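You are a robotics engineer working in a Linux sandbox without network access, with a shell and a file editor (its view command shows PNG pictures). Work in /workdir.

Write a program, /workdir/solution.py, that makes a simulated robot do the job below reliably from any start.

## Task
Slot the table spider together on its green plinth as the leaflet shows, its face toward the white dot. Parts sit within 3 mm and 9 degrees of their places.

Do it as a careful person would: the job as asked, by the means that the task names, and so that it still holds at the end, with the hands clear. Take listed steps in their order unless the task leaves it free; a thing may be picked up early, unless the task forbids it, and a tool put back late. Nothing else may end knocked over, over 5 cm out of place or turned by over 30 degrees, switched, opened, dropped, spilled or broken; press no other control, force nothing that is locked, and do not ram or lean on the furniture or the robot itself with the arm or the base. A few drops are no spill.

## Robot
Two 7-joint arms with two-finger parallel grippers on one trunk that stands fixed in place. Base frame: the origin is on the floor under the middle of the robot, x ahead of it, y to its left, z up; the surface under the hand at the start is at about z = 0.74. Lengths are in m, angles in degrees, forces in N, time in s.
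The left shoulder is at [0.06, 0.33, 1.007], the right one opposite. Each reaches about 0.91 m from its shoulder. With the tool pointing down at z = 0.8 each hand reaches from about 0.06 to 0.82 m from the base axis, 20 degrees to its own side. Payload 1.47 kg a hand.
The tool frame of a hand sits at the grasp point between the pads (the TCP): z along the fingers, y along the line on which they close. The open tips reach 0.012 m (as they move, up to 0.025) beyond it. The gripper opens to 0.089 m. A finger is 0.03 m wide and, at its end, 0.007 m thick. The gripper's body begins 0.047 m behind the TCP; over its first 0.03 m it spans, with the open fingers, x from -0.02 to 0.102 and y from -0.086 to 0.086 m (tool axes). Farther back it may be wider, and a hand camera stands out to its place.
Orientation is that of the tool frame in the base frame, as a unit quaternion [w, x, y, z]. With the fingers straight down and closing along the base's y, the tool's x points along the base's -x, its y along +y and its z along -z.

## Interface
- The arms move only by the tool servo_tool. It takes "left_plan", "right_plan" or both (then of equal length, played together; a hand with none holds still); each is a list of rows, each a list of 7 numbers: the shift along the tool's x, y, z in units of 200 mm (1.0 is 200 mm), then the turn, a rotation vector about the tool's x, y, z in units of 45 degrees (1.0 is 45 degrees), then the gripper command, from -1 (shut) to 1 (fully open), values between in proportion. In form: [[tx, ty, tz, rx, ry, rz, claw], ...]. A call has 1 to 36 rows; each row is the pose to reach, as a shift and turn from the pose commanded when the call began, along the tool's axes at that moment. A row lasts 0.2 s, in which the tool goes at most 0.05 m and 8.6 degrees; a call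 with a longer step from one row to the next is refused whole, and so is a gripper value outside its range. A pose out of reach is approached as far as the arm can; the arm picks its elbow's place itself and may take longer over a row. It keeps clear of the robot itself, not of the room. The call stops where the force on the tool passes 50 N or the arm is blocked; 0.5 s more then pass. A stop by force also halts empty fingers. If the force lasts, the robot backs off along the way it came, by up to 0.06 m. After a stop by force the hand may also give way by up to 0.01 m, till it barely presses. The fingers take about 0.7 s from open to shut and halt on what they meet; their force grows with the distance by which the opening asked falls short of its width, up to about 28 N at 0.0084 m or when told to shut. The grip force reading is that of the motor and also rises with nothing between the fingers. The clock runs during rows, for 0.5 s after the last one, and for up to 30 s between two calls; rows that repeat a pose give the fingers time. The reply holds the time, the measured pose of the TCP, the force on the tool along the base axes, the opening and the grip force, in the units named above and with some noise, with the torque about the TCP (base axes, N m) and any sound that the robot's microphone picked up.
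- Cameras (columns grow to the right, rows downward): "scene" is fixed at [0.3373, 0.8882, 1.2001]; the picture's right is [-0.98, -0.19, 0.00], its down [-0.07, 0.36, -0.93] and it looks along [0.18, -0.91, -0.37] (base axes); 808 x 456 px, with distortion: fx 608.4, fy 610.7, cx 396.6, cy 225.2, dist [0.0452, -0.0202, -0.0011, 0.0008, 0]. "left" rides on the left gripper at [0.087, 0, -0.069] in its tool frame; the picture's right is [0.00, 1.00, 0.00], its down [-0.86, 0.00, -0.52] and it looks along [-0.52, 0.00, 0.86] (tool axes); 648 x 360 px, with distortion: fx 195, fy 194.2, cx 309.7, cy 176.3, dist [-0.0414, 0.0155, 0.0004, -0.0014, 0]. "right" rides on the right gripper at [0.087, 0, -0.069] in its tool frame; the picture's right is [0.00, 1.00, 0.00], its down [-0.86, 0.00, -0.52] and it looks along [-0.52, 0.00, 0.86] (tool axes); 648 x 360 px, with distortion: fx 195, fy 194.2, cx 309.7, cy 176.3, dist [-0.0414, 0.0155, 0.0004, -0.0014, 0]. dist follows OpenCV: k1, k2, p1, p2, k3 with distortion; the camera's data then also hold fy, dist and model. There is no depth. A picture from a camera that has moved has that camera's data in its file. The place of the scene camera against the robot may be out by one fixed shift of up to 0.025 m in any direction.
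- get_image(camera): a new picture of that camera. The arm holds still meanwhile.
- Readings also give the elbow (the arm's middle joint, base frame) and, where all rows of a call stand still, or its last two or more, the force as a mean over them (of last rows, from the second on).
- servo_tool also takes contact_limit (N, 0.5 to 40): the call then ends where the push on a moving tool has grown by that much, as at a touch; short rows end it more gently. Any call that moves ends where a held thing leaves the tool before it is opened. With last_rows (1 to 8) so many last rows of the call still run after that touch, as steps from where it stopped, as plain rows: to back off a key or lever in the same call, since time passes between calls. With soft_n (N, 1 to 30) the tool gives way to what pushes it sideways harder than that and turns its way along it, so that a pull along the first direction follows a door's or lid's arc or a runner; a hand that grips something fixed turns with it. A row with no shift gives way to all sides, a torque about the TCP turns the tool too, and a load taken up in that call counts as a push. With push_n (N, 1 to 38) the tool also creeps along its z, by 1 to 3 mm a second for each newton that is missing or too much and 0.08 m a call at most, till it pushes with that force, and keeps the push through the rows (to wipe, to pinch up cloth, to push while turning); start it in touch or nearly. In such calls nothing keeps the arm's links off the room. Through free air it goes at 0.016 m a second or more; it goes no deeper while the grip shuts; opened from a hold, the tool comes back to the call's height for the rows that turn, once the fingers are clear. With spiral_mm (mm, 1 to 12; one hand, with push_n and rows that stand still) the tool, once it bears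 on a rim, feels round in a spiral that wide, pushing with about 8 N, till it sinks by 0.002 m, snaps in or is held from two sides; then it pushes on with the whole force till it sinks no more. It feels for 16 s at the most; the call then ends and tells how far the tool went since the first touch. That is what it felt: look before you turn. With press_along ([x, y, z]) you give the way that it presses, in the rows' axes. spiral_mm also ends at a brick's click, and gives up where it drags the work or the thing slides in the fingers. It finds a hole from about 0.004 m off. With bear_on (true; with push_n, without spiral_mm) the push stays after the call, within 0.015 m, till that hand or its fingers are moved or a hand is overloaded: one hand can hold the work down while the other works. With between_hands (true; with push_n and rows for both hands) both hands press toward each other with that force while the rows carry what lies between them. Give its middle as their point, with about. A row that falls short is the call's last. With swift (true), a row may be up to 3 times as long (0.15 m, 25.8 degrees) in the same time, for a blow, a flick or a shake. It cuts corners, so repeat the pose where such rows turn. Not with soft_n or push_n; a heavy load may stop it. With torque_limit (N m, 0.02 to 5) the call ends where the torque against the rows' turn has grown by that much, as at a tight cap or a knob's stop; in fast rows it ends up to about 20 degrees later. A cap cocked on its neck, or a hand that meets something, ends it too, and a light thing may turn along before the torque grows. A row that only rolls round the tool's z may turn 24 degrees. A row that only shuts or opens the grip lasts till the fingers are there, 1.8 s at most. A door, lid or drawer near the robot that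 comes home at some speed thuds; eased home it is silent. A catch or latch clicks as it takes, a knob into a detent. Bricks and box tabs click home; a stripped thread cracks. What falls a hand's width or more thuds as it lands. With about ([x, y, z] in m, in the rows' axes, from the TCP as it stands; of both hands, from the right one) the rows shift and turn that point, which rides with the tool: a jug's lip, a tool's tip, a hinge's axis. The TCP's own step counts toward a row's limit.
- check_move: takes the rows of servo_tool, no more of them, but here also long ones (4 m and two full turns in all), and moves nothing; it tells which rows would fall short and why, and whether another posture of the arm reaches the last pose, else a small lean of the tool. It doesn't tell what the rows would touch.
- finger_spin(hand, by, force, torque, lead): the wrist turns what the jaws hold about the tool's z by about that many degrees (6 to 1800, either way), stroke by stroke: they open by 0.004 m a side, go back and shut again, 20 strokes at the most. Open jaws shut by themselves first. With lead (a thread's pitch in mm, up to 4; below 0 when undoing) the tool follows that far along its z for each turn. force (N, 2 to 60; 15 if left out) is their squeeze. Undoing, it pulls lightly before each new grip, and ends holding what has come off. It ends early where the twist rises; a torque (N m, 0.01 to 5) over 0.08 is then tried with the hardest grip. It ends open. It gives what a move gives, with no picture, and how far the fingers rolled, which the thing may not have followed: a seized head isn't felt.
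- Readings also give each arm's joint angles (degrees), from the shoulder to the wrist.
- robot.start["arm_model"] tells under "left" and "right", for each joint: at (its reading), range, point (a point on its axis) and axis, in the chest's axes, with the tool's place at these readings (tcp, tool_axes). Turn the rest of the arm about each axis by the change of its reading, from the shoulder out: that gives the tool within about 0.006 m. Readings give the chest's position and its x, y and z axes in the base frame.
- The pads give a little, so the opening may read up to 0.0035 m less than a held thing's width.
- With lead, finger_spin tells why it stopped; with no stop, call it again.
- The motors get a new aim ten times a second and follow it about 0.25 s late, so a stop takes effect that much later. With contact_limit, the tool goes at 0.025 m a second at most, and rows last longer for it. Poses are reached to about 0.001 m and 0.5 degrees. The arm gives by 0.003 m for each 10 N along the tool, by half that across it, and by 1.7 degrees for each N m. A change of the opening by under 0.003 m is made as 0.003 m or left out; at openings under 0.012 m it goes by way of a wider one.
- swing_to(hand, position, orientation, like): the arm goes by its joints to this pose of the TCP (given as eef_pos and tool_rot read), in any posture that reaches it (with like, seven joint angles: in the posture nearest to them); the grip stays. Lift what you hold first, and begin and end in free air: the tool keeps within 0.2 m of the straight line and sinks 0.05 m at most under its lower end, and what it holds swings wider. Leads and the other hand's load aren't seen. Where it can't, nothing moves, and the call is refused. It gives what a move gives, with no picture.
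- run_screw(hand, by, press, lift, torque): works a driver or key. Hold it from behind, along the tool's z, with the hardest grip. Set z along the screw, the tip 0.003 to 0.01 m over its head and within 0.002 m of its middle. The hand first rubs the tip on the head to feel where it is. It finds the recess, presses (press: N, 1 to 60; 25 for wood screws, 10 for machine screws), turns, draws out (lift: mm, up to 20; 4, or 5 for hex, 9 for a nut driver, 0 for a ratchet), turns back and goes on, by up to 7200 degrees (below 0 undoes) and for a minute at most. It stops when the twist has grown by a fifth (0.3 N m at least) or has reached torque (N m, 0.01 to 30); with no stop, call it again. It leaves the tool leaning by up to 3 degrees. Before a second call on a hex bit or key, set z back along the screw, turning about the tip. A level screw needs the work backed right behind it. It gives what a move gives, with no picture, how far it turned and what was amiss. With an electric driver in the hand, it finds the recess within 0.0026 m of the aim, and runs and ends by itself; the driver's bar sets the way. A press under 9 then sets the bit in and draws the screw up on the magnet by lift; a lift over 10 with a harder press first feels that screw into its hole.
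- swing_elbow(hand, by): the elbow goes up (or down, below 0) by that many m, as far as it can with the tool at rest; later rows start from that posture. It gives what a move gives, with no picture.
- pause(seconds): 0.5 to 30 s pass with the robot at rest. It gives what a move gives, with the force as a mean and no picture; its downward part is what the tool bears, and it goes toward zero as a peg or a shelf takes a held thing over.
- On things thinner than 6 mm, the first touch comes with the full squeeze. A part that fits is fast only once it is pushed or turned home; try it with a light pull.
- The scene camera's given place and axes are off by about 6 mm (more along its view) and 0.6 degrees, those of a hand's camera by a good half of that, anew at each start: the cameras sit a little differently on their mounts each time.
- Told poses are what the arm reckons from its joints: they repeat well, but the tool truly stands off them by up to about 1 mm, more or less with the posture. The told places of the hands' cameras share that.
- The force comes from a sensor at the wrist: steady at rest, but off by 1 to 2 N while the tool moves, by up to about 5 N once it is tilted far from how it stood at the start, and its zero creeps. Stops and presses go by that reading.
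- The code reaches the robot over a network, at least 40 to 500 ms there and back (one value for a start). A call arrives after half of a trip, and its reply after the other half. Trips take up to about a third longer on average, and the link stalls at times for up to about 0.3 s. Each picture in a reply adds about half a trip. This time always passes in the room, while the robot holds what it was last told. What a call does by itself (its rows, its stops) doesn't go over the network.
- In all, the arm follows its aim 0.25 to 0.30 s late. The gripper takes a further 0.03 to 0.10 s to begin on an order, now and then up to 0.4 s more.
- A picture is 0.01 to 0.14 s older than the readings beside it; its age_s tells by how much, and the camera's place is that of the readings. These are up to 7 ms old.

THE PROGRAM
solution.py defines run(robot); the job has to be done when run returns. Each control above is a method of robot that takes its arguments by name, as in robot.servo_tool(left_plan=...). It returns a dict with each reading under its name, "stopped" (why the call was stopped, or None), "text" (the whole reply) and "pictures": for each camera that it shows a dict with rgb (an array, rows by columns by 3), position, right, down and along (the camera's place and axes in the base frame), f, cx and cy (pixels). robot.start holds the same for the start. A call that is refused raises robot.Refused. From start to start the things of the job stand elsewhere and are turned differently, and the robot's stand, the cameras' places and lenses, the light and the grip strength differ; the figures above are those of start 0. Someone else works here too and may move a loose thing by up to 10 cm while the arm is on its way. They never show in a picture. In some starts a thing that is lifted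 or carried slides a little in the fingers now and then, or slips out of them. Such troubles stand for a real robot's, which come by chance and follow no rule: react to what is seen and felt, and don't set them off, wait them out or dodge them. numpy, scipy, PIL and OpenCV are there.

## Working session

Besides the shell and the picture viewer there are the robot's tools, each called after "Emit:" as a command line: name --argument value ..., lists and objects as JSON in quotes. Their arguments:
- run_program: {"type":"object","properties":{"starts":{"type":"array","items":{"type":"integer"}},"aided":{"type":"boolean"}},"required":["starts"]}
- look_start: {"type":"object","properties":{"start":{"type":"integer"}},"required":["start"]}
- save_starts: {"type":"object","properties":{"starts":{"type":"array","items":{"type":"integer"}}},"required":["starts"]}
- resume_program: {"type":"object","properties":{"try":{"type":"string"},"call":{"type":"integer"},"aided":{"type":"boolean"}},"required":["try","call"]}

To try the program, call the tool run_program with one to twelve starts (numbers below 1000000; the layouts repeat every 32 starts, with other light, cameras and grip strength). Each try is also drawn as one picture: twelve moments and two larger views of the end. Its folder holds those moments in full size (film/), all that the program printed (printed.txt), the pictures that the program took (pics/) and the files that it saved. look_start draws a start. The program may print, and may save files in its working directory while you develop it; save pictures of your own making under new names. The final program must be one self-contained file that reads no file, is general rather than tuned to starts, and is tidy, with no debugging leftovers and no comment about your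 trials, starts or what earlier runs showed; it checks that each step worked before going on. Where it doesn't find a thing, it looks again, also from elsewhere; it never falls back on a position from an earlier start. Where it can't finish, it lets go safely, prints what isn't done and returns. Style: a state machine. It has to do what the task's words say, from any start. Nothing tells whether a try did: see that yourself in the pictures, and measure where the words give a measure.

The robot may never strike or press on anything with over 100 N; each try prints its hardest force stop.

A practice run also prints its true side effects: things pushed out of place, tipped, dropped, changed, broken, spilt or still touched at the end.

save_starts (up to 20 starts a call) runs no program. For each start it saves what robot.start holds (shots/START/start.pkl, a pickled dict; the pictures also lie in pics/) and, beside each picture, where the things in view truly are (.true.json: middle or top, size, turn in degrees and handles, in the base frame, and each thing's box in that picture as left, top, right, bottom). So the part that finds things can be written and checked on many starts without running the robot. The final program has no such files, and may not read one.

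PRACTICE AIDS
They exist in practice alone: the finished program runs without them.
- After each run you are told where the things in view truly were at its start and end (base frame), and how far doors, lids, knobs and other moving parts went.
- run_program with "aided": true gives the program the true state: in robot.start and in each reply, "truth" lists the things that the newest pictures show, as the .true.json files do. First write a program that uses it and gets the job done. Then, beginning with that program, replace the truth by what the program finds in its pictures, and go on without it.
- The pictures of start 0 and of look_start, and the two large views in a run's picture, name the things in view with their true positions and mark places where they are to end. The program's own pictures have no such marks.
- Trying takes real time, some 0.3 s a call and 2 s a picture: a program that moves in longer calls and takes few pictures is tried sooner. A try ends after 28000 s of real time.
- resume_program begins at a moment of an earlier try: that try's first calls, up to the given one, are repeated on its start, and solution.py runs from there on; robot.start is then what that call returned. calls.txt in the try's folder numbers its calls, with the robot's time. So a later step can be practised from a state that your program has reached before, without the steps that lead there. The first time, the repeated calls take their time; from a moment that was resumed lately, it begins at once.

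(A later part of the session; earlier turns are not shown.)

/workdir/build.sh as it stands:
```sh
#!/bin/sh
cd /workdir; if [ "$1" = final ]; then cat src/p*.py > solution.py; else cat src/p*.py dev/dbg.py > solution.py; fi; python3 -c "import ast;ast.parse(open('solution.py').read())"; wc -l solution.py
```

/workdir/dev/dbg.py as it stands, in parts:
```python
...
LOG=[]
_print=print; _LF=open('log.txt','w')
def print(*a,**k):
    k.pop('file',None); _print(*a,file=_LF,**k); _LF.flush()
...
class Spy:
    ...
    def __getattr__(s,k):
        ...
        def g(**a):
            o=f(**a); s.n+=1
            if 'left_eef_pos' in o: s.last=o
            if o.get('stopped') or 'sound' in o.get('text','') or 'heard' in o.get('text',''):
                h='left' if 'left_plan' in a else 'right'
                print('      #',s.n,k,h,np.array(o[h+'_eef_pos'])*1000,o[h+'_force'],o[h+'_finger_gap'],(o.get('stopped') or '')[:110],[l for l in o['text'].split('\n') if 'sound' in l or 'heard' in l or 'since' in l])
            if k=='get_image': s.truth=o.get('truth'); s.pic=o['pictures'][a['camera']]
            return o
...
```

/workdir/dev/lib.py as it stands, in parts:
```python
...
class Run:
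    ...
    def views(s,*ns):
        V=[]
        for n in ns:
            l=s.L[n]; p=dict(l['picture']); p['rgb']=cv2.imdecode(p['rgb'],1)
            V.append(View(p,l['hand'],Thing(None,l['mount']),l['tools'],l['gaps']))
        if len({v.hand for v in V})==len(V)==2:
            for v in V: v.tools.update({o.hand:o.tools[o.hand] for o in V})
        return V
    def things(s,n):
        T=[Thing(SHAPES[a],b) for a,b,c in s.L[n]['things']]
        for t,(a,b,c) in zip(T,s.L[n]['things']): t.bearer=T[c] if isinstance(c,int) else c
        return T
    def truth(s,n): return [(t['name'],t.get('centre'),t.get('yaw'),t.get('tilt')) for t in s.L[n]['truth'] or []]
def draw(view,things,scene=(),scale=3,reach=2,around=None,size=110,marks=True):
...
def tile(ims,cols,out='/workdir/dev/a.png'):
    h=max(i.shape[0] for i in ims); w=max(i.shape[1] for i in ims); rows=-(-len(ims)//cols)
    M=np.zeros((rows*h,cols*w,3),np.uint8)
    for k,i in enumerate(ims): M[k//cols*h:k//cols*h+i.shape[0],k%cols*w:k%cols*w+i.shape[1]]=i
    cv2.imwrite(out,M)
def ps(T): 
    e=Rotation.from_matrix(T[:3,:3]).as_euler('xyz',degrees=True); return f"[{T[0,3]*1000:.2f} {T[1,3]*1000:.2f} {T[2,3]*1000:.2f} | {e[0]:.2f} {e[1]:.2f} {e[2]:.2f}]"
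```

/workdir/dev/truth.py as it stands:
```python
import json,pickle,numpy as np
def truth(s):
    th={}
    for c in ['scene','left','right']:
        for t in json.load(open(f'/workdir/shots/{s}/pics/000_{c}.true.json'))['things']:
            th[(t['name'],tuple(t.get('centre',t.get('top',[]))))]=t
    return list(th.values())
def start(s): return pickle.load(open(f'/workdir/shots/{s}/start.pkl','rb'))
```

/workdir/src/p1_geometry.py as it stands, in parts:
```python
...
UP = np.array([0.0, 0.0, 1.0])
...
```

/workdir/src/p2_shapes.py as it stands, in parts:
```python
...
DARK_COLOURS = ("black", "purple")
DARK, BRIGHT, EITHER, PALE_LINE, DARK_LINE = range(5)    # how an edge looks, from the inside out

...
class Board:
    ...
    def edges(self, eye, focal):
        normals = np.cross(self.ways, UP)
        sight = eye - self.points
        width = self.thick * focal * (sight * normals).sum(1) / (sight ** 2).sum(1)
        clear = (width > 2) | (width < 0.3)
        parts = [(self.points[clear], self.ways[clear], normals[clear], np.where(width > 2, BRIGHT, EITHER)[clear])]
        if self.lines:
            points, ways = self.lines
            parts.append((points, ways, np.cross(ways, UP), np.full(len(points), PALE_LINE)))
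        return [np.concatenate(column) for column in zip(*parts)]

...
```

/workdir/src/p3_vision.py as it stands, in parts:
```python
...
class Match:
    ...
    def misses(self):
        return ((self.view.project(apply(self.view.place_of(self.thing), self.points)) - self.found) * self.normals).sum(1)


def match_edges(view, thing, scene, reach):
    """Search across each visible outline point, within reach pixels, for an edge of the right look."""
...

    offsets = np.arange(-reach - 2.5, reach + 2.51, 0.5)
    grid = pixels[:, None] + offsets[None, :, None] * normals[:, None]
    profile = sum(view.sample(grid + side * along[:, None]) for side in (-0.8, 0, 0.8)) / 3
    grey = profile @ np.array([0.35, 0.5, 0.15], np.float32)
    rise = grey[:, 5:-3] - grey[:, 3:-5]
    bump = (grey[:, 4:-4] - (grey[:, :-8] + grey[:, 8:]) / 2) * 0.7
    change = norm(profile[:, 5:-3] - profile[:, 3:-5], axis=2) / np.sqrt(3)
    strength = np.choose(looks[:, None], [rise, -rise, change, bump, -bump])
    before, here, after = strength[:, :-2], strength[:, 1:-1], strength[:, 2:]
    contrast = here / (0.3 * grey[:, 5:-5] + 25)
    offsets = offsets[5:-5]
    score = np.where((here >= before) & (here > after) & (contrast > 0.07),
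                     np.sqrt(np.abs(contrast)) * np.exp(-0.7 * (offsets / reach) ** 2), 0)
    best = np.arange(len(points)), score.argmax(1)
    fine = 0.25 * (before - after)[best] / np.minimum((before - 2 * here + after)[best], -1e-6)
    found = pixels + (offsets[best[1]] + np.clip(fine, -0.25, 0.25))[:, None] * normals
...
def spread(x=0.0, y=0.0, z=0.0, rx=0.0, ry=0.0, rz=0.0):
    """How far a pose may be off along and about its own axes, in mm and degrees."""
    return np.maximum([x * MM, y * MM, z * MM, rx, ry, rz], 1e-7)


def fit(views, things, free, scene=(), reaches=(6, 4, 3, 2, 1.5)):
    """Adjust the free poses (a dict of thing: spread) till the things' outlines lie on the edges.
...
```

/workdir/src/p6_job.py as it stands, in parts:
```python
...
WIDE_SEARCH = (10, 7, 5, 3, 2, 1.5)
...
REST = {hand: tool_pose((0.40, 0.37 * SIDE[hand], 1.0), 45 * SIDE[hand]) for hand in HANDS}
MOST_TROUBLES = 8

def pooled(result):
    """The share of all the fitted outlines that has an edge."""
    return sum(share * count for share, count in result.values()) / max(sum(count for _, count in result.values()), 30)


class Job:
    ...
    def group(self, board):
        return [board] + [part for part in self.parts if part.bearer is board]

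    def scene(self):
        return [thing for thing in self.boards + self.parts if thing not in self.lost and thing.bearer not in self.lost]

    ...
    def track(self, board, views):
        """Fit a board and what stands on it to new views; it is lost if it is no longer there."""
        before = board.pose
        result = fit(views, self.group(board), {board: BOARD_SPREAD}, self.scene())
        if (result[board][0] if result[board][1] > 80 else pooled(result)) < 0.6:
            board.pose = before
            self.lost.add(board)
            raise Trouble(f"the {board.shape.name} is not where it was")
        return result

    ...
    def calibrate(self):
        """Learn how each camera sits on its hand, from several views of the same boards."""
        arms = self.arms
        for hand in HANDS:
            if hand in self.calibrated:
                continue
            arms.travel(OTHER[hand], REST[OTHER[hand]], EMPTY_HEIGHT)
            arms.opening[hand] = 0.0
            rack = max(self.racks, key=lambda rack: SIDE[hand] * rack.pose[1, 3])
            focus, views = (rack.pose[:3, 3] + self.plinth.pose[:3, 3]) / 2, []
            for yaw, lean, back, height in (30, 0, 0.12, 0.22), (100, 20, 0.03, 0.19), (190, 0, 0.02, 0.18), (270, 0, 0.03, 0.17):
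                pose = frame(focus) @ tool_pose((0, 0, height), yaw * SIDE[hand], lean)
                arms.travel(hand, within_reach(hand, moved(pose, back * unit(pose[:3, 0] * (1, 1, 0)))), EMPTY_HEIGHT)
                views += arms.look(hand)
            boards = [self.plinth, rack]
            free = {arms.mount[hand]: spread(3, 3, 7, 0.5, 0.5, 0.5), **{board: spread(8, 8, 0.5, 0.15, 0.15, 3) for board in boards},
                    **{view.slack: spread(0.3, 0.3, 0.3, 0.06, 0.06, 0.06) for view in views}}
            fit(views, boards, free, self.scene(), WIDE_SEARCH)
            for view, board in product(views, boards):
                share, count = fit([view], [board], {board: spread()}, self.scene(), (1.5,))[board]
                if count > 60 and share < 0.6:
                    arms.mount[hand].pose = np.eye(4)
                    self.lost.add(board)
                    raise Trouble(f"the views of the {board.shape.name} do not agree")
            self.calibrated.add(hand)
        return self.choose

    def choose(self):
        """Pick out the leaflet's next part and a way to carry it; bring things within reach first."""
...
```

```bash
cd /workdir/dev; cat > c1.py <<'E'
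from lib import *
k=sys.argv[1]; R=Run(k); ns=list(R.L)[2:6]
V=R.views(*ns); T=R.things(ns[-1]); M=V[0].mount
for v in V: v.mount=M
P,B=T[0],T[2]
free={M:spread(3,3,7,.5,.5,.5),P:spread(8,8,.5,.15,.15,3),B:spread(8,8,.5,.15,.15,3),**{v.slack:spread(.3,.3,.3,.06,.06,.06) for v in V}}
print(fit(V,[P],free,T,WIDE_SEARCH)[P],ps(M.pose),ps(P.pose))
G=[t for t in T if t.bearer is B]
print(list(fit(V,G,{B:spread(8,8,.5,.15,.15,3)},T,WIDE_SEARCH).values()),ps(B.pose))
print([ (n,c,y) for n,c,y,t in R.truth(ns[0]) if 'rack' in n or 'plinth' in n])
ims=[]
for v in V:
    m=match_edges(v,B,T,3); ms=m.misses()
    for name,sel in (('+x',m.points[:,0]>.129),('-x',m.points[:,0]<-.129),('+y',m.points[:,1]>.144),('-y',m.points[:,1]<-.144)):
        if sel.sum(): print('  ',name,sel.sum(),np.round(np.percentile(ms[sel],[10,50,90]),2),end='')
    print()
    ims.append(draw(v,[B]+G,T,3,3,around=B,size=300))
tile(ims,2)
E
python3 c1.py 15:1;python3 c1.py 15:12; python3 c1.py 15:9
```

```text
(0.9884201819685691, 1209) [0.20 -1.25 -2.23 | 0.02 -0.14 -0.27] [641.54 23.62 752.06 | 0.02 -0.02 -3.98]
[(0.7918326693227091, 1004), (0.7977369165487977, 707), (0.7541589648798521, 1082), (0.8318804483188045, 803)] [583.52 294.51 753.68 | 0.10 0.16 -88.05]
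[('web plinth', [0.642, 0.024, 0.747], -94.0), ('leg rack', [0.584, 0.295, 0.746], -88.0), ('disc rack', [0.589, -0.259, 0.746], -94.0)]
   +x 42 [0.34 0.46 0.52]   -x 48 [-2.82 -1.22  0.22]   -y 32 [0.12 0.24 0.51]
   +x 55 [0.19 0.41 0.6 ]   +y 27 [-0.37 -0.01  1.44]   -y 24 [-0.5  -0.34 -0.14]
   +x 48 [0.03 0.2  0.44]   -x 55 [-0.21 -0.04  0.13]   +y 59 [-1.09 -0.45  1.73]   -y 51 [-0.52 -0.14  0.3 ]
   +x 69 [-0.45 -0.14  0.14]   +y 25 [-0.18  0.13  1.13]   -y 34 [-0.36 -0.21 -0.05]
(0.985977212971078, 1141) [-1.24 0.44 3.80 | -0.11 0.06 -0.08] [588.20 -5.77 752.01 | -0.06 -0.09 -3.44]
[(0.8456140350877193, 855), (0.9236209335219236, 707), (0.8339719029374202, 783), (0.8838028169014085, 568)] [635.50 279.19 752.70 | 0.06 0.03 -92.20]
[('web plinth', [0.589, -0.006, 0.747], -93.0), ('leg rack', [0.636, 0.28, 0.746], -92.0), ('disc rack', [0.635, -0.265, 0.746], -90.0)]
   +x 29 [0.11 0.15 0.21]   -x 35 [0.03 0.12 0.28]
   +x 52 [0.15 0.41 0.59]   +y 29 [-0.42 -0.13  1.17]   -y 9 [-0.35 -0.16  0.29]
   +x 66 [-0.21  0.04  0.42]   -x 47 [-0.25 -0.11  0.  ]   -y 48 [-0.57 -0.33 -0.07]
   +x 69 [-0.3   0.14  0.5 ]   +y 19 [-0.14 -0.04  0.08]   -y 30 [-0.05  0.12  0.31]
(0.9824267782426779, 1195) [-3.35 -1.85 4.42 | -0.21 -0.32 -0.17] [726.35 -80.29 752.20 | -0.04 -0.10 6.12]
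[(0.869653767820774, 982), (0.7944199706314243, 681), (0.815625, 960), (0.8929503916449086, 766)] [681.49 195.45 753.27 | 0.25 0.13 -90.53]
[('web plinth', [0.726, -0.08, 0.747], -84.0), ('leg rack', [0.682, 0.196, 0.746], -91.0), ('disc rack', [0.665, -0.366, 0.746], -91.0)]
   +x 42 [0.23 0.31 0.37]   -x 42 [-2.22 -2.12 -2.06]   -y 62 [0.03 0.2  0.4 ]
   +x 53 [0.19 0.37 0.49]   +y 41 [-0.32 -0.01  1.34]   -y 15 [-0.71 -0.63 -0.46]
   +x 55 [-0.07  0.11  0.37]   -x 51 [-0.34 -0.14  0.06]   +y 11 [0.26 0.35 0.44]   -y 50 [-0.81 -0.49 -0.21]
   +x 69 [-0.69 -0.06  0.31]   +y 20 [-0.01  0.12  0.53]   -y 31 [-0.61 -0.47 -0.37]
```

View /workdir/dev/a.png

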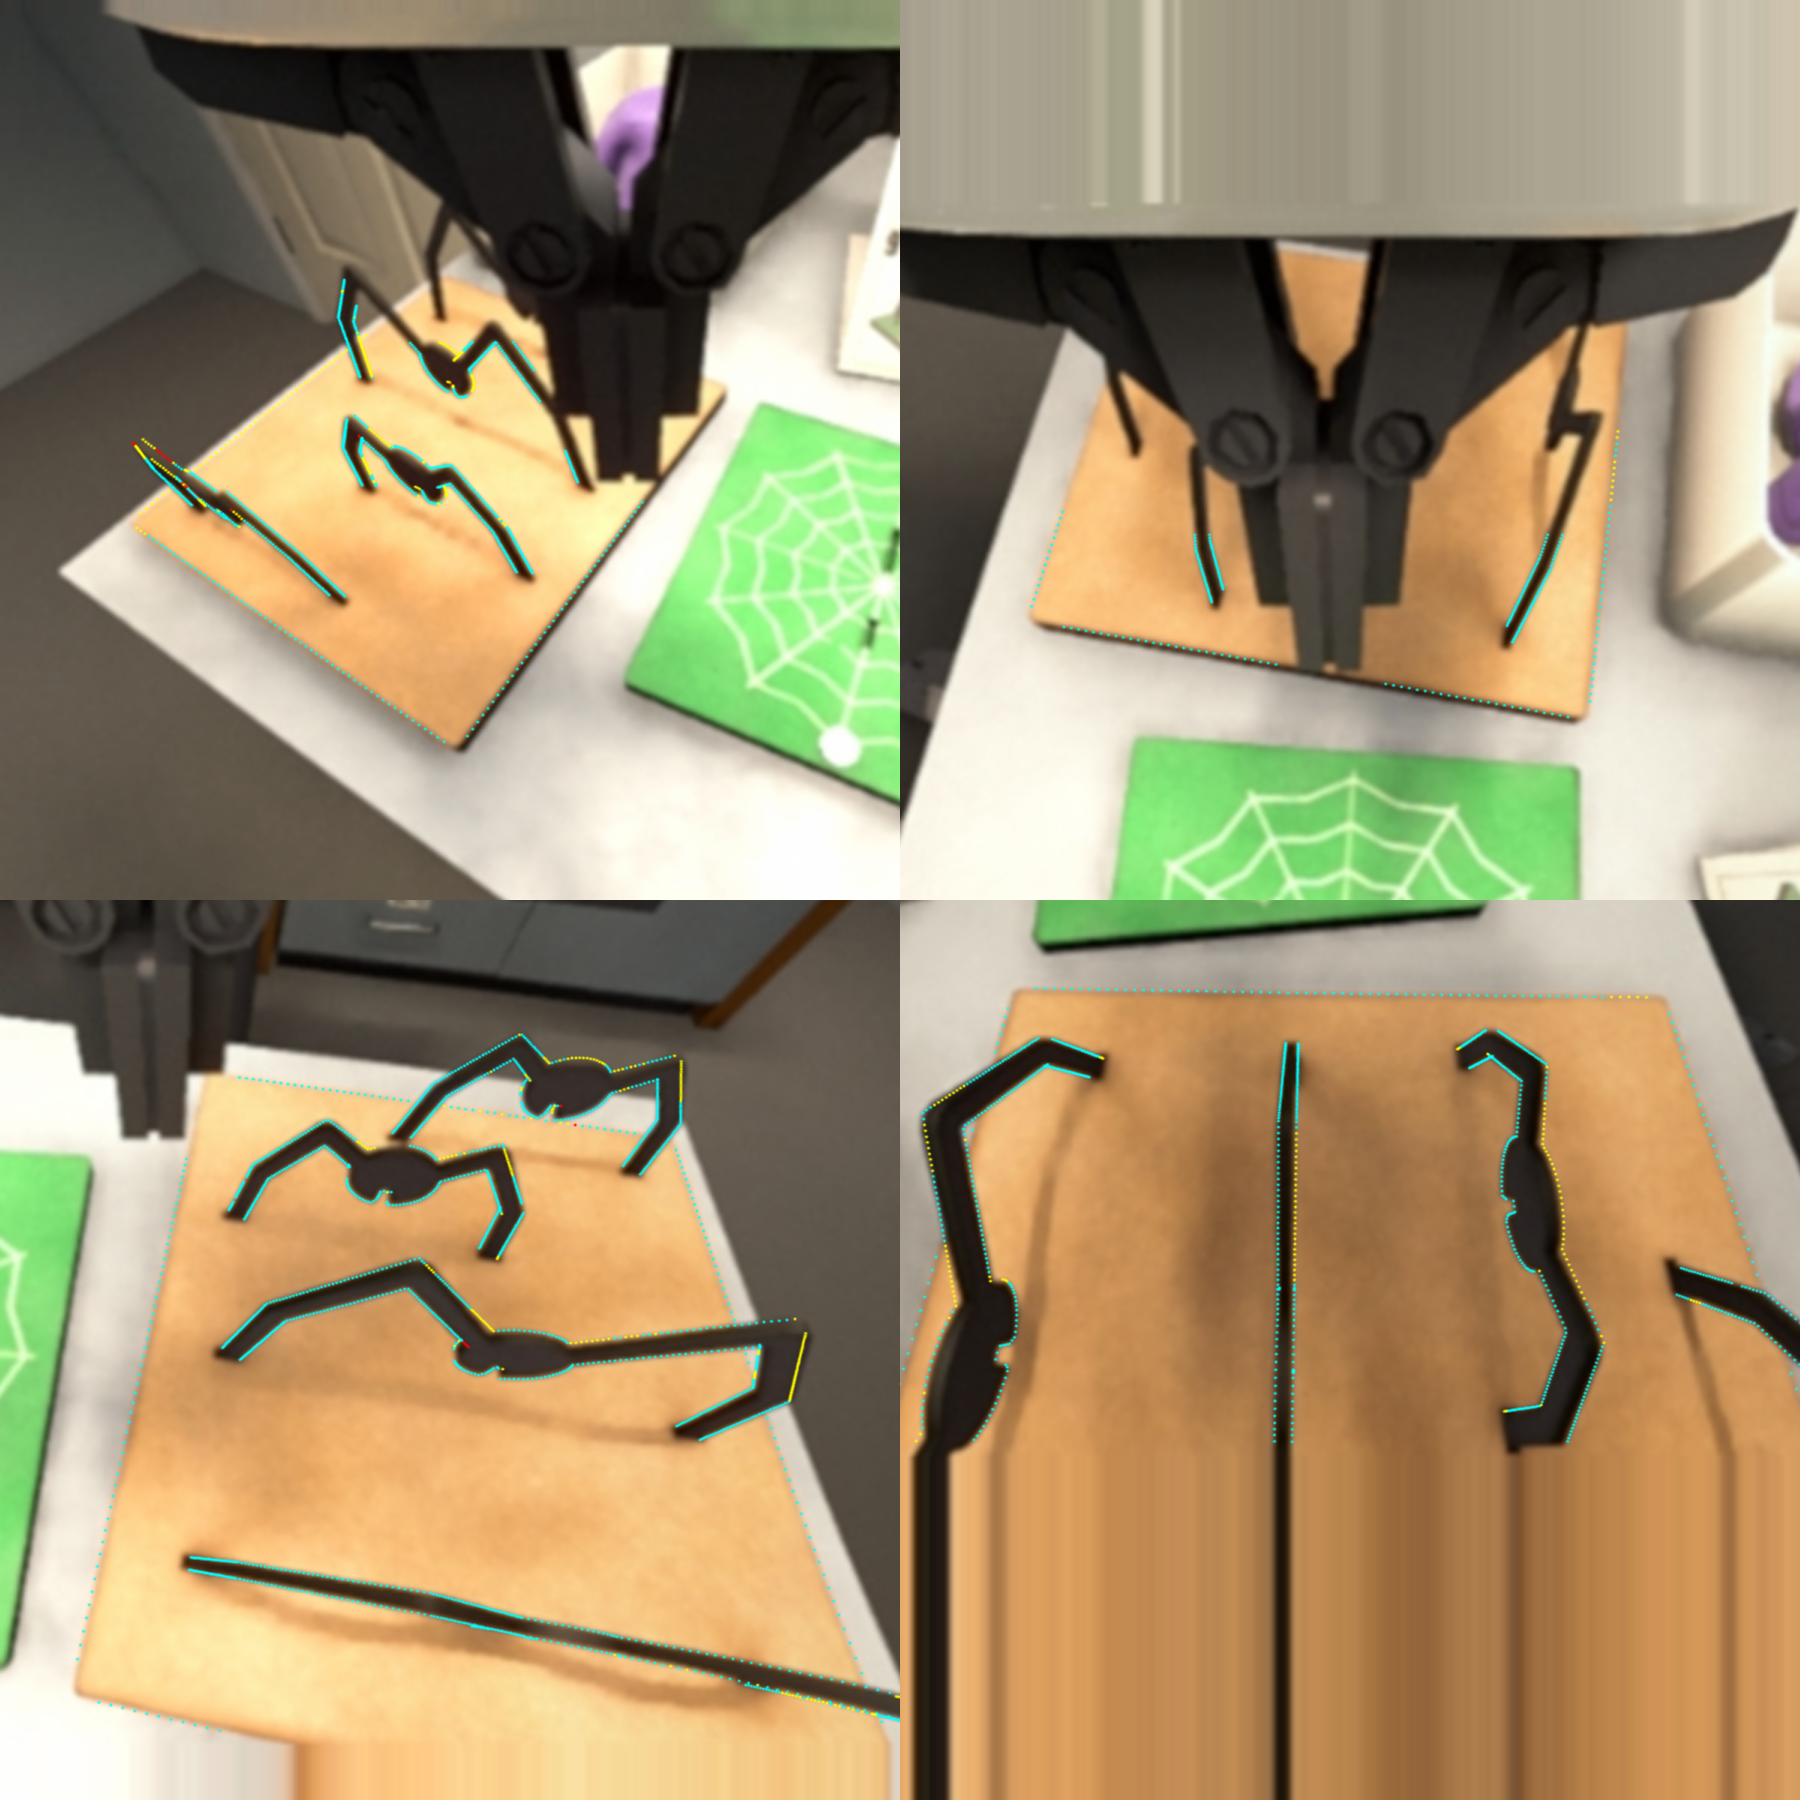

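```bash
cd /workdir; python3 - <<'E'
import re
p='src/p2_shapes.py'; s=open(p).read()
s=s.replace("DARK, BRIGHT, EITHER, PALE_LINE, DARK_LINE = range(5)","DARK, BRIGHT, EITHER, PALE_LINE, DARK_LINE, COLOURED = range(6)")
old=s[s.index("        normals = np.cross(self.ways, UP)\n"):s.index("        if self.lines:")]
s=s.replace(old,"        parts = [(self.points, self.ways, np.cross(self.ways, UP), np.full(len(self.points), COLOURED))]\n")
open(p,'w').write(s)
p='src/p3_vision.py'; s=open(p).read()
s=s.replace("""    strength = np.choose(looks[:, None], [rise, -rise, change, bump, -bump])""","""    chroma = np.ptp(profile, axis=2)
    strength = np.choose(looks[:, None], [rise, -rise, change, bump, -bump, chroma[:, 3:-5] - chroma[:, 5:-3]])""")
open(p,'w').write(s)
E
cd dev; for k in 15:1 15:12 15:9 15:11 15:6; do python3 c1.py $k; done; cat kin0.py; ls ../runs/015_start10; tail -50 ../runs/015_start10/calls.txt | head -20 | cut -c1-200; grep -n -A8 '^carry.*short' ../runs/015_start10/log.txt | sed -n 8,40p | cut -c1-200
```

```text
(0.9904534606205251, 1257) [0.33 -0.68 -3.92 | 0.07 -0.18 -0.24] [641.49 23.17 751.98 | 0.05 -0.04 -4.03]
[(0.8102409638554217, 996), (0.7018284106891702, 711), (0.8269961977186312, 1052), (0.8410513141426783, 799)] [583.68 294.98 755.17 | -0.05 0.20 -88.09]
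[('web plinth', [0.642, 0.024, 0.747], -94.0), ('leg rack', [0.584, 0.295, 0.746], -88.0), ('disc rack', [0.589, -0.259, 0.746], -94.0)]
   +x 41 [-0.78 -0.52 -0.38]   -x 48 [0.53 0.71 0.96]   -y 62 [-0.81 -0.62 -0.37]
   +x 57 [-0.47 -0.3  -0.06]   +y 27 [0.18 0.28 0.49]   -y 24 [-0.1   0.11  0.25]
   +x 48 [0.23 0.51 0.8 ]   -x 56 [0.17 0.39 0.57]   +y 59 [0.2  0.47 0.77]   -y 51 [0.12 0.38 0.63]
   +x 69 [0.05 0.36 0.6 ]   +y 25 [0.23 0.46 0.83]   -y 34 [-0.08  0.11  0.31]
(0.9925986842105263, 1216) [-1.66 0.61 2.02 | -0.14 0.14 -0.33] [588.62 -6.14 752.04 | -0.07 -0.01 -3.20]
[(0.8974056603773585, 848), (0.7901408450704225, 710), (0.851994851994852, 777), (0.8650646950092421, 541)] [635.18 279.86 753.99 | -0.09 0.10 -91.97]
[('web plinth', [0.589, -0.006, 0.747], -93.0), ('leg rack', [0.636, 0.28, 0.746], -92.0), ('disc rack', [0.635, -0.265, 0.746], -90.0)]
   +x 31 [-0.53 -0.39 -0.18]   -x 35 [0.52 0.69 0.86]   -y 62 [-0.87 -0.66 -0.46]
   +x 52 [-0.19  0.11  0.31]   +y 29 [0.04 0.18 0.35]   -y 8 [-0.02  0.08  0.22]
   +x 67 [0.23 0.54 0.84]   -x 47 [-0.31 -0.11  0.04]   -y 48 [-0.19  0.08  0.3 ]
   +x 69 [0.   0.29 0.56]   +y 19 [0.09 0.39 0.54]   -y 30 [0.04 0.16 0.37]
(0.979315831344471, 1257) [-2.87 -1.13 3.21 | -0.13 -0.41 -0.14] [726.13 -80.74 752.10 | -0.07 -0.17 6.04]
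[(0.8323108384458078, 978), (0.7283406754772394, 681), (0.815845824411135, 934), (0.8938401048492791, 763)] [681.75 195.63 754.56 | 0.25 0.18 -90.58]
[('web plinth', [0.726, -0.08, 0.747], -84.0), ('leg rack', [0.682, 0.196, 0.746], -91.0), ('disc rack', [0.665, -0.366, 0.746], -91.0)]
   +x 44 [-0.85 -0.46 -0.11]   -x 43 [0.48 0.75 0.88]   -y 62 [-0.83 -0.62 -0.44]
   +x 56 [-0.42 -0.21  0.  ]   +y 40 [0.16 0.43 0.58]   -y 16 [-0.45 -0.29 -0.11]
   +x 54 [0.14 0.4  0.62]   -x 51 [-0.29  0.02  0.27]   +y 11 [0.24 0.51 0.55]   -y 49 [-0.4  -0.2  -0.02]
   +x 69 [-0.12  0.34  0.67]   +y 20 [0.4  0.64 0.83]   -y 32 [-0.47 -0.35 -0.19]
(0.9814516129032258, 1240) [3.20 1.88 -2.95 | -0.37 0.31 -0.05] [741.94 -93.20 751.90 | 0.04 0.01 7.25]
[(0.7693965517241379, 928), (0.732612055641422, 647), (0.7189542483660131, 1071), (0.75, 752)] [654.43 192.82 754.93 | -0.10 0.20 -89.59]
[('web plinth', [0.742, -0.094, 0.747], -83.0), ('leg rack', [0.656, 0.193, 0.746], -90.0), ('disc rack', [0.688, -0.374, 0.746], -90.0)]
   +x 42 [-0.53 -0.35 -0.14]   -x 55 [0.09 0.29 0.49]   -y 62 [-0.58 -0.41 -0.14]
   +x 53 [-0.44 -0.2   0.01]   +y 16 [0.02 0.1  0.37]   -y 19 [-0.29 -0.02  0.1 ]
   +x 48 [0.39 0.63 0.89]   -x 52 [-0.12  0.07  0.36]   +y 40 [0.16 0.45 0.76]   -y 49 [-0.33 -0.01  0.3 ]
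   +x 69 [-0.27  0.28  0.44]   +y 31 [0.03 0.25 0.42]   -y 31 [0.16 0.26 0.48]
(0.9871897518014412, 1249) [3.48 -0.49 -15.38 | 0.20 0.23 -0.16] [706.06 -87.60 751.96 | -0.04 -0.01 1.90]
[(0.8815653964984552, 971), (0.7817919075144508, 692), (0.8558352402745996, 874), (0.8719898605830165, 789)] [683.70 182.24 753.79 | 0.01 0.09 -92.75]
[('web plinth', [0.706, -0.086, 0.747], -88.0), ('leg rack', [0.684, 0.184, 0.746], -93.0), ('disc rack', [0.67, -0.37, 0.746], -94.0)]
   +x 38 [-0.33 -0.16  0.01]   -x 45 [0.32 0.48 0.58]   -y 62 [-0.67 -0.54 -0.37]
   +x 58 [-0.26  0.    0.23]   +y 32 [0.04 0.16 0.39]   -y 16 [-0.12 -0.02  0.12]
   +x 54 [0.38 0.54 0.8 ]   -x 49 [-0.12  0.06  0.22]   +y 19 [0.01 0.24 0.46]   -y 48 [-0.18  0.04  0.25]
   +x 69 [-0.3   0.02  0.26]   +y 25 [0.07 0.42 0.66]   -y 31 [-0.1   0.05  0.28]
from truth import *
from scipy.spatial.transform import Rotation as Rot
np.set_printoptions(precision=4,suppress=True,linewidth=160)
for s in (0,1):
  d=start(s)
  for h in ('left','right'):
    m=d['arm_model'][h]; P=np.array(m['point']); A=np.array(m['axis']); q=np.radians(m['at'])
    # zero configuration
    T=np.eye(4); P0=[];A0=[]
    for i in range(7):
        P0.append(T[:3,:3]@P[i]+T[:3,3]); A0.append(T[:3,:3]@A[i])
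        R=Rot.from_rotvec(-q[i]*A[i]/np.linalg.norm(A[i])).as_matrix(); E=np.eye(4); E[:3,:3]=R; E[:3,3]=P[i]-R@P[i]; T=T@E
    print(h); print(np.c_[np.array(P0),np.array(A0)]); print(T[:3,:3]@m['tcp']+T[:3,3], T[:3,:3]@np.array(m['tool_axes']).T)
calls.txt
film
film.png
log.txt
pics
printed.txt
solution.py
views.pkl
270 437.8 s servo_tool
271 442.7 s servo_tool
272 442.8 s get_image
273 442.9 s get_image
274 445.7 s servo_tool
275 445.8 s get_image
276 445.9 s get_image
277 447.9 s servo_tool
278 448.0 s get_image
279 448.1 s get_image
280 451.4 s servo_tool
281 453.1 s servo_tool
282 455.5 s servo_tool
283 455.6 s get_image
284 455.7 s get_image
285 461.6 s servo_tool
286 462.4 s servo_tool
287 465.6 s servo_tool
288 465.7 s get_image
289 467.4 s servo_tool
162-      fit#216 measure r 0.90 mediu:0.00/0 small:0.00/0 cam[-0.2 -0.2 -1.3 | 0.1 0.0 -0.0]
163-      fit#216 measure l+r 0.90 plint:0.99/497 short:0.91/368 plinth[0.0 -0.0 -0.0 | -0.0 0.0 0.0] cam[-0.0 0.1 0.3 | 0.0 -0.0 -0.0] short leg pair[0.3 -0.1 0.3 | -0.1 -0.1 0.0]
--
225:carry n=294 t=473.2 short leg pair  
226:carry: the left hand did not arrive: it fell short
227-recover n=295 t=477.3 short leg pair  
228-calibrate n=297 t=479.5 short leg pair  
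229-choose n=297 t=479.5   
230:carry n=297 t=479.5 short leg pair  
231:carry: the left hand did not arrive: it fell short
232-recover n=298 t=480.5 short leg pair  
233-calibrate n=300 t=482.5 short leg pair  
234-choose n=300 t=482.5   
235:carry n=300 t=482.5 short leg pair  
236:carry: the left hand did not arrive: it fell short
237-recover n=301 t=483.3 short leg pair  
238-calibrate n=303 t=485.3 short leg pair  
239-choose n=303 t=485.3   
240:carry n=303 t=485.3 short leg pair  
241:carry: the left hand did not arrive: it fell short
242-recover n=304 t=486.1 short leg pair  
243-calibrate n=306 t=488.1 short leg pair  
244-choose n=306 t=488.1   
245:carry n=306 t=488.1 short leg pair  
246:carry: the left hand did not arrive: it fell short
247-recover n=307 t=488.9 short leg pair  
248-calibrate n=309 t=491.0 short leg pair  
249-choose n=309 t=491.0   
250:carry n=309 t=491.0 short leg pair  
251:carry: the left hand did not arrive: it fell short
252-recover n=310 t=491.8 short leg pair  
253-calibrate n=312 t=493.8 short leg pair  
254-choose n=312 t=493.8   
```

```bash
cd /workdir; python3 - <<'E'
p='src/p2_shapes.py'; s=open(p).read()
s=s.replace("        parts = [(self.points, self.ways, np.cross(self.ways, UP), np.full(len(self.points), COLOURED))]\n",
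"""        normals = np.cross(self.ways, UP)
        sight = eye - self.points
        width = self.thick * focal * (sight * normals).sum(1) / (sight ** 2).sum(1)
        clear = (width > 2) | (width < 0.3)
        parts = [(self.points[clear], self.ways[clear], normals[clear], np.where(width > 2, BRIGHT, COLOURED)[clear])]
""")
open(p,'w').write(s)
p='src/p3_vision.py'; s=open(p).read()
s=s.replace("""    strength = np.choose(looks[:, None], [rise, -rise, change, bump, -bump, chroma[:, 3:-5] - chroma[:, 5:-3]])""",
"""    fading = np.minimum(change, 1.5 * (chroma[:, 3:-5] - chroma[:, 5:-3]))
    strength = np.choose(looks[:, None], [rise, -rise, change, bump, -bump, fading])""")
open(p,'w').write(s)
E
cd dev; for k in 15:1 15:12 15:9 15:11 15:6; do python3 c1.py $k; done; python3 kin0.py | head -20; python3 -c "
from truth import *
d=start(0); print(d['arm_model']['left']); print(d['arm_model']['right']['range']); print(d['text'])"
```

```text
(0.9884009942004971, 1207) [0.29 -1.17 -2.60 | 0.04 -0.17 -0.25] [641.46 23.47 752.04 | -0.01 0.04 -4.02]
[(0.7912087912087912, 1001), (0.748587570621469, 708), (0.7532467532467533, 1078), (0.8377028714107366, 801)] [583.60 294.69 753.96 | 0.05 0.18 -88.08]
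[('web plinth', [0.642, 0.024, 0.747], -94.0), ('leg rack', [0.584, 0.295, 0.746], -88.0), ('disc rack', [0.589, -0.259, 0.746], -94.0)]
   +x 42 [0.17 0.27 0.36]   -x 49 [-1.54 -0.93  0.39]   -y 31 [0.05 0.14 0.38]
   +x 55 [0.09 0.3  0.51]   +y 27 [-0.42 -0.08  1.41]   -y 24 [-0.43 -0.25 -0.08]
   +x 48 [-0.01  0.18  0.4 ]   -x 55 [-0.29 -0.1   0.02]   +y 59 [-1.17 -0.32  1.75]   -y 51 [-1.46 -0.1   0.31]
   +x 69 [-0.49 -0.16  0.1 ]   +y 25 [-0.29  0.05  0.84]   -y 34 [-0.39 -0.2  -0.06]
(0.9894644424934153, 1139) [-1.13 0.35 3.14 | -0.13 0.04 -0.12] [588.18 -5.95 752.01 | -0.10 -0.02 -3.43]
[(0.892271662763466, 854), (0.905367231638418, 708), (0.840153452685422, 782), (0.8916083916083916, 572)] [635.62 279.48 753.09 | 0.00 0.06 -92.18]
[('web plinth', [0.589, -0.006, 0.747], -93.0), ('leg rack', [0.636, 0.28, 0.746], -92.0), ('disc rack', [0.635, -0.265, 0.746], -90.0)]
   +x 29 [-0.09 -0.    0.05]   -x 35 [0.11 0.29 0.39]
   +x 52 [-0.03  0.2   0.45]   +y 29 [-0.51 -0.3   1.1 ]   -y 8 [-0.45 -0.27  0.29]
   +x 66 [-0.33 -0.04  0.3 ]   -x 47 [-0.35 -0.23 -0.08]   -y 48 [-0.6  -0.36 -0.1 ]
   +x 69 [-0.35  0.08  0.45]   +y 19 [-0.23 -0.11 -0.01]   -y 30 [-0.19  0.    0.17]
(0.9832635983263598, 1195) [-3.21 -1.72 4.19 | -0.18 -0.35 -0.14] [726.22 -80.46 752.18 | -0.06 -0.07 6.07]
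[(0.8421588594704684, 982), (0.7767988252569751, 681), (0.8179916317991632, 956), (0.9057591623036649, 764)] [681.63 195.53 753.54 | 0.25 0.15 -90.57]
[('web plinth', [0.726, -0.08, 0.747], -84.0), ('leg rack', [0.682, 0.196, 0.746], -91.0), ('disc rack', [0.665, -0.366, 0.746], -91.0)]
   +x 42 [0.12 0.17 0.23]   -x 42 [-1.02 -0.95 -0.74]   -y 62 [-0.01  0.12  0.28]
   +x 53 [0.1  0.22 0.4 ]   +y 41 [-0.33 -0.    1.37]   -y 15 [-0.66 -0.57 -0.41]
   +x 55 [-0.09  0.1   0.35]   -x 51 [-0.32 -0.16  0.04]   +y 11 [0.25 0.31 0.41]   -y 50 [-0.97 -0.51 -0.23]
   +x 69 [-0.69 -0.06  0.31]   +y 20 [-0.06  0.08  0.33]   -y 31 [-0.64 -0.47 -0.38]
(0.984822934232715, 1186) [2.85 1.49 -1.71 | -0.37 0.35 -0.02] [741.88 -92.87 751.99 | -0.03 0.09 7.24]
[(0.8027867095391211, 933), (0.7624223602484472, 644), (0.7287822878228782, 1084), (0.7946666666666666, 750)] [654.41 192.64 753.82 | -0.02 0.20 -89.61]
[('web plinth', [0.742, -0.094, 0.747], -83.0), ('leg rack', [0.656, 0.193, 0.746], -90.0), ('disc rack', [0.688, -0.374, 0.746], -90.0)]
   +x 43 [0.26 0.37 0.48]   -x 55 [-0.2  -0.02  0.2 ]   -y 62 [-0.14  0.08  0.3 ]
   +x 50 [0.25 0.45 0.53]   +y 17 [-0.58 -0.44 -0.17]   -y 20 [-0.34 -0.11  0.07]
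   +x 48 [-0.    0.21  0.43]   -x 52 [-0.38 -0.21 -0.07]   +y 39 [-0.35 -0.08  0.1 ]   -y 49 [-1.05 -0.56 -0.13]
   +x 69 [-0.6  -0.33 -0.13]   +y 31 [-0.29 -0.1   0.01]   -y 31 [-0.09  0.03  0.13]
(0.9932489451476794, 1185) [3.86 -1.01 -14.27 | 0.17 0.16 -0.02] [705.75 -87.55 752.00 | -0.05 0.04 1.75]
[(0.9067622950819673, 976), (0.8526011560693642, 692), (0.8832035595105673, 899), (0.9079445145018915, 793)] [684.11 181.98 752.83 | 0.11 0.06 -92.90]
[('web plinth', [0.706, -0.086, 0.747], -88.0), ('leg rack', [0.684, 0.184, 0.746], -93.0), ('disc rack', [0.67, -0.37, 0.746], -94.0)]
   +x 39 [0.1  0.15 0.22]   -x 45 [-0.15  0.01  0.14]   -y 29 [0.06 0.13 0.27]
   +x 55 [0.07 0.21 0.38]   +y 34 [-0.43 -0.09  1.24]   -y 17 [-0.54 -0.32  0.11]
   +x 54 [-0.14  0.03  0.33]   -x 49 [-0.4  -0.2  -0.07]   +y 19 [-0.01  0.08  0.27]   -y 48 [-0.8  -0.42 -0.16]
   +x 69 [-0.53 -0.31 -0.  ]   +y 25 [-0.14  0.03  0.39]   -y 31 [-0.48 -0.34 -0.05]
left
[[ 0.06    0.33    0.      0.      0.     -1.    ]
 [ 0.06    0.33    0.     -0.      1.      0.    ]
 [ 0.0601  0.33    0.293  -0.     -0.     -1.    ]
 [ 0.1125  0.33    0.293  -0.      1.     -0.    ]
 [ 0.035   0.33    0.6355  0.      0.0001 -1.    ]
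 [ 0.035   0.33    0.6355 -0.      1.      0.    ]
 [-0.041   0.33    0.7326 -0.0001  0.     -1.    ]]
[-0.041   0.3299  0.8824] [[-1.      0.0001  0.0001]
 [-0.0001 -1.     -0.    ]
 [ 0.0001 -0.      1.    ]]
right
[[ 0.06   -0.33    0.      0.      0.      1.    ]
 [ 0.06   -0.33    0.     -0.0001  1.      0.    ]
 [ 0.06   -0.33    0.293  -0.0001  0.      1.    ]
 [ 0.1124 -0.33    0.293  -0.0001  1.      0.    ]
 [ 0.0349 -0.33    0.6355 -0.0001 -0.0001  1.    ]
 [ 0.0349 -0.33    0.6355 -0.0001  1.      0.0001]
 [-0.0412 -0.3301  0.7325 -0.0001 -0.      1.    ]]
[-0.0412 -0.3301  0.8823] [[-1.      0.0001 -0.0001]
{'at': [78.27, -33.31, -45.19, 120.89, -23.1, 84.49, -139.35], 'range': [[-175.0, 175.0], [-116.0, 118.0], [-175.0, 175.0], [-3.0, 181.0], [-175.0, 175.0], [-95.0, 178.0], [-175.0, 175.0]], 'point': [[0.06, 0.33, 0.0], [0.06, 0.33, 0.0], [0.0273, 0.4875, 0.2449], [0.07, 0.4648, 0.2652], [0.354, 0.2617, 0.303], [0.354, 0.2617, 0.303], [0.4117, 0.2124, 0.2059]], 'axis': [[0.0, 0.0, -1.0], [0.9791, 0.2033, 0.0], [0.1116, -0.5377, -0.8357], [0.5695, 0.7238, -0.3896], [-0.7561, 0.6472, 0.0969], [0.6503, 0.7597, 0.001], [0.0001, -0.0014, 1.0]], 'slides': [False, False, False, False, False, False, False], 'tcp': [0.4117, 0.2127, 0.0561], 'tool_axes': [[-1.0, -0.0015, 0.0001], [-0.0015, 1.0, 0.0014], [-0.0001, 0.0014, -1.0]]}
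[[-175.0, 175.0], [-116.0, 118.0], [-175.0, 175.0], [-3.0, 181.0], [-175.0, 175.0], [-95.0, 178.0], [-175.0, 175.0]]
clock: 0.0
left_eef_pos: [0.4116, 0.2128, 1.0632]
left_tool_rot: [0.0, -0.001, 1.0, 0.001]
left_force: [0.0, 0.0, 0.0]
left_torque: [0.0, 0.0, 0.0]
left_finger_gap: 0.0888
left_finger_force: 0.1
left_joint angles: [78.3, -33.3, -45.2, 120.9, -23.1, 84.5, -139.3]
left_elbow: [0.0702, 0.4651, 1.2719]
right_eef_pos: [0.385, -0.0716, 1.0758]
right_tool_rot: [0.0, 0.0, 1.0, 0.0]
right_force: [0.0, 0.0, 0.0]
right_torque: [0.0, 0.0, 0.0]
right_finger_gap: 0.0888
right_finger_force: 0.0
right_joint angles: [39.5, -12.4, -0.9, 112.2, -0.2, 80.2, -141.3]
right_elbow: [0.052, -0.338, 1.3041]
chest position: [0.0, -0.0001, 1.0069]
chest axes: [[1.0, 0.0, 0.0], [0.0, 1.0, 0.0], [0.0, 0.0, 1.0]]
```

```bash
cd /workdir; python3 - <<'E'
p='dev/dbg.py'; s=open(p).read()
s=s.replace("""            if k=='get_image':""","""            if k in('servo_tool','swing_to','swing_elbow'):
                JL.write(f"{s.n} {k} {[x for x in a if x!='hand']} L {o['left_joint angles']} {o['left_eef_pos']} R {o['right_joint angles']} {o['right_eef_pos']} {[l for l in o['text'].split(chr(10)) if not l.startswith(('left_','right_','clock','chest'))]}\\n"); JL.flush()
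            if k=='get_image':""")
s=s.replace("_print=print;","JL=open('joints.txt','w'); _print=print;")
open(p,'w').write(s)
p='src/p6_job.py'; s=open(p).read()
s=s.replace("if (result[board][0] if result[board][1] > 80 else pooled(result)) < 0.6:","if max(result[board][0] * (result[board][1] > 80), pooled(result)) < 0.6:")
s=s.replace("""            for view, board in product(views, boards):
                share, count = fit([view], [board], {board: spread()}, self.scene(), (1.5,))[board]
                if count > 60 and share < 0.6:""","""            for view, board in product(views, boards):
                result = fit([view], self.group(board), {board: spread(1, 1, 0.5)}, self.scene(), (1.5,))
                if result[board][1] > 60 and max(result[board][0], pooled(result)) < 0.5:""")
s=s.replace("MOST_TROUBLES = 8","MOST_TROUBLES = 3")
open(p,'w').write(s)
E
./build.sh
```

```text
1203 solution.py
```

Emit:
run_program --starts '[4,10,9]' --aided true

```text
start 4: the program ran to its end; ended at 100 s after 55 calls; force stops 0; side effects: none; picture: runs/016_start4/film.png
truly, at the start (base frame, m): web plinth middle [0.694, 0.038, 0.747], turned -87.0 degrees; spider spine middle [0.731, -0.225, 0.78], turned -88.0 degrees; spider face middle [0.556, -0.235, 0.771], turned -88.0 degrees; short leg pair middle [0.509, 0.372, 0.786], turned -86.0 degrees; long leg pair middle [0.647, 0.341, 0.799], turned -86.0 degrees; long leg pair middle [0.726, 0.346, 0.799], turned -86.0 degrees; short leg pair middle [0.579, 0.297, 0.786], turned -86.0 degrees; small body disc middle [0.558, -0.315, 0.765], turned -88.0 degrees; medium body disc middle [0.553, -0.15, 0.773], turned -88.0 degrees; large body disc middle [0.635, -0.223, 0.78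], turned -88.0 degrees; medium body disc middle [0.638, -0.318, 0.773], turned -88.0 degrees; small body disc middle [0.633, -0.138, 0.765], turned -88.0 degrees; disc rack middle [0.656, -0.227, 0.746], turned -88.0 degrees; leg rack middle [0.627, 0.34, 0.746], turned -86.0 degrees
truly, at the end (base frame, m): web plinth middle [0.691, 0.035, 0.747], turned -87.0 degrees; spider spine middle [0.692, 0.035, 0.78], turned 3.0 degrees; spider face middle [0.556, -0.235, 0.771], turned -88.0 degrees; short leg pair middle [0.509, 0.372, 0.786], turned -86.0 degrees; long leg pair middle [0.647, 0.341, 0.799], turned -86.0 degrees; long leg pair middle [0.726, 0.346, 0.799], turned -86.0 degrees; short leg pair middle [0.579, 0.297, 0.786], turned -86.0 degrees; small body disc middle [0.558, -0.315, 0.765], turned -88.0 degrees; medium body disc middle [0.553, -0.15, 0.773], turned -88.0 degrees; large body disc middle [0.636, -0.223, 0.78], turned -88.0 degrees; medium body disc middle [0.638, -0.318, 0.773], turned -88.0 degrees; small body disc middle [0.633, -0.138, 0.765], turned -88.0 degrees; spider leaflet middle [0.977, 0.008, 0.873], turned -105.0 degrees; disc rack middle [0.656, -0.227, 0.746], turned -88.0 degrees; leg rack middle [0.627, 0.34, 0.746], turned -86.0 degrees; red flat plug middle [0.74, -0.424, 0.745], turned -180.0 degrees
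TROUBLES 4 seated 1

start 10: the program ran to its end; ended at 421 s after 248 calls; force stops 0; side effects: tsp legs is still touched; picture: runs/016_start10/film.png
truly, at the start (base frame, m): web plinth middle [0.652, 0.057, 0.747], turned 10.0 degrees; spider spine middle [0.76, -0.215, 0.78], turned -90.0 degrees; spider face middle [0.585, -0.22, 0.771], turned -90.0 degrees; short leg pair middle [0.576, 0.391, 0.786], turned -94.0 degrees; long leg pair middle [0.708, 0.341, 0.799], turned -94.0 degrees; long leg pair middle [0.788, 0.335, 0.799], turned -94.0 degrees; short leg pair middle [0.635, 0.306, 0.786], turned -94.0 degrees; small body disc middle [0.585, -0.3, 0.765], turned -90.0 degrees; medium body disc middle [0.585, -0.135, 0.773], turned -90.0 degrees; large body disc middle [0.665, -0.21, 0.78], turned -90.0 degrees; medium body disc middle [0.665, -0.305, 0.773], turned -90.0 degrees; small body disc middle [0.665, -0.125, 0.765], turned -90.0 degrees; leg rack middle [0.688, 0.342, 0.746], turned -94.0 degrees
truly, at the end (base frame, m): web plinth middle [0.652, 0.058, 0.747], turned 9.0 degrees; spider spine middle [0.652, 0.059, 0.78], turned 99.0 degrees; spider face middle [0.572, -0.22, 0.771], turned -90.0 degrees; short leg pair middle [0.576, 0.391, 0.786], turned -94.0 degrees; long leg pair middle [0.656, 0.036, 0.932], turned -169.0 degrees; long leg pair middle [0.788, 0.335, 0.799], turned -94.0 degrees; short leg pair middle [0.654, 0.048, 0.796], turned -171.0 degrees; small body disc middle [0.639, 0.147, 0.811], turned -171.0 degrees; medium body disc middle [0.642, 0.128, 0.817], turned -171.0 degrees; large body disc middle [0.645, 0.108, 0.822], turned -171.0 degrees; disc rack middle [0.672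, -0.215, 0.746], turned -90.0 degrees; leg rack middle [0.688, 0.342, 0.746], turned -94.0 degrees; spider leaflet middle [1.002, -0.055, 0.873], turned -98.0 degrees
TROUBLES 4 seated 7

start 9: the program ran to its end; ended at 364 s after 188 calls; force stops 0; side effects: none; picture: runs/016_start9/film.png
truly, at the start (base frame, m): web plinth middle [0.726, -0.08, 0.747], turned -84.0 degrees; spider spine middle [0.74, -0.369, 0.78], turned -91.0 degrees; spider face middle [0.565, -0.369, 0.771], turned -91.0 degrees; short leg pair middle [0.567, 0.237, 0.786], turned -91.0 degrees; long leg pair middle [0.702, 0.196, 0.799], turned -91.0 degrees; long leg pair middle [0.782, 0.195, 0.799], turned -91.0 degrees; short leg pair middle [0.631, 0.157, 0.786], turned -91.0 degrees; small body disc middle [0.563, -0.449, 0.765], turned -91.0 degrees; medium body disc middle [0.567, -0.284, 0.773], turned -91.0 degrees; large body disc middle [0.645, -0.361, 0.78], turned -91.0 degrees; medium body disc middle [0.643, -0.456, 0.773], turned -91.0 degrees; small body disc middle [0.647, -0.276, 0.765], turned -91.0 degrees
truly, at the end (base frame, m): web plinth middle [0.613, -0.078, 0.747], turned -84.0 degrees; spider spine middle [0.613, -0.077, 0.78], turned 6.0 degrees; spider face middle [0.564, -0.369, 0.771], turned -91.0 degrees; short leg pair middle [0.567, 0.237, 0.786], turned -91.0 degrees; long leg pair middle [0.702, 0.196, 0.799], turned -91.0 degrees; long leg pair middle [0.782, 0.195, 0.799], turned -91.0 degrees; short leg pair middle [0.631, 0.157, 0.786], turned -91.0 degrees; small body disc middle [0.702, -0.068, 0.811], turned -84.0 degrees; medium body disc middle [0.682, -0.07, 0.817], turned -84.0 degrees; large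 body disc middle [0.662, -0.072, 0.822], turned -84.0 degrees; medium body disc middle [0.642, -0.074, 0.817], turned -84.0 degrees; small body disc middle [0.628, -0.274, 0.755], turned -90.0 degrees; disc rack middle [0.665, -0.366, 0.746], turned -91.0 degrees; leg rack middle [0.682, 0.196, 0.746], turned -91.0 degrees
TROUBLES 2 seated 5
```

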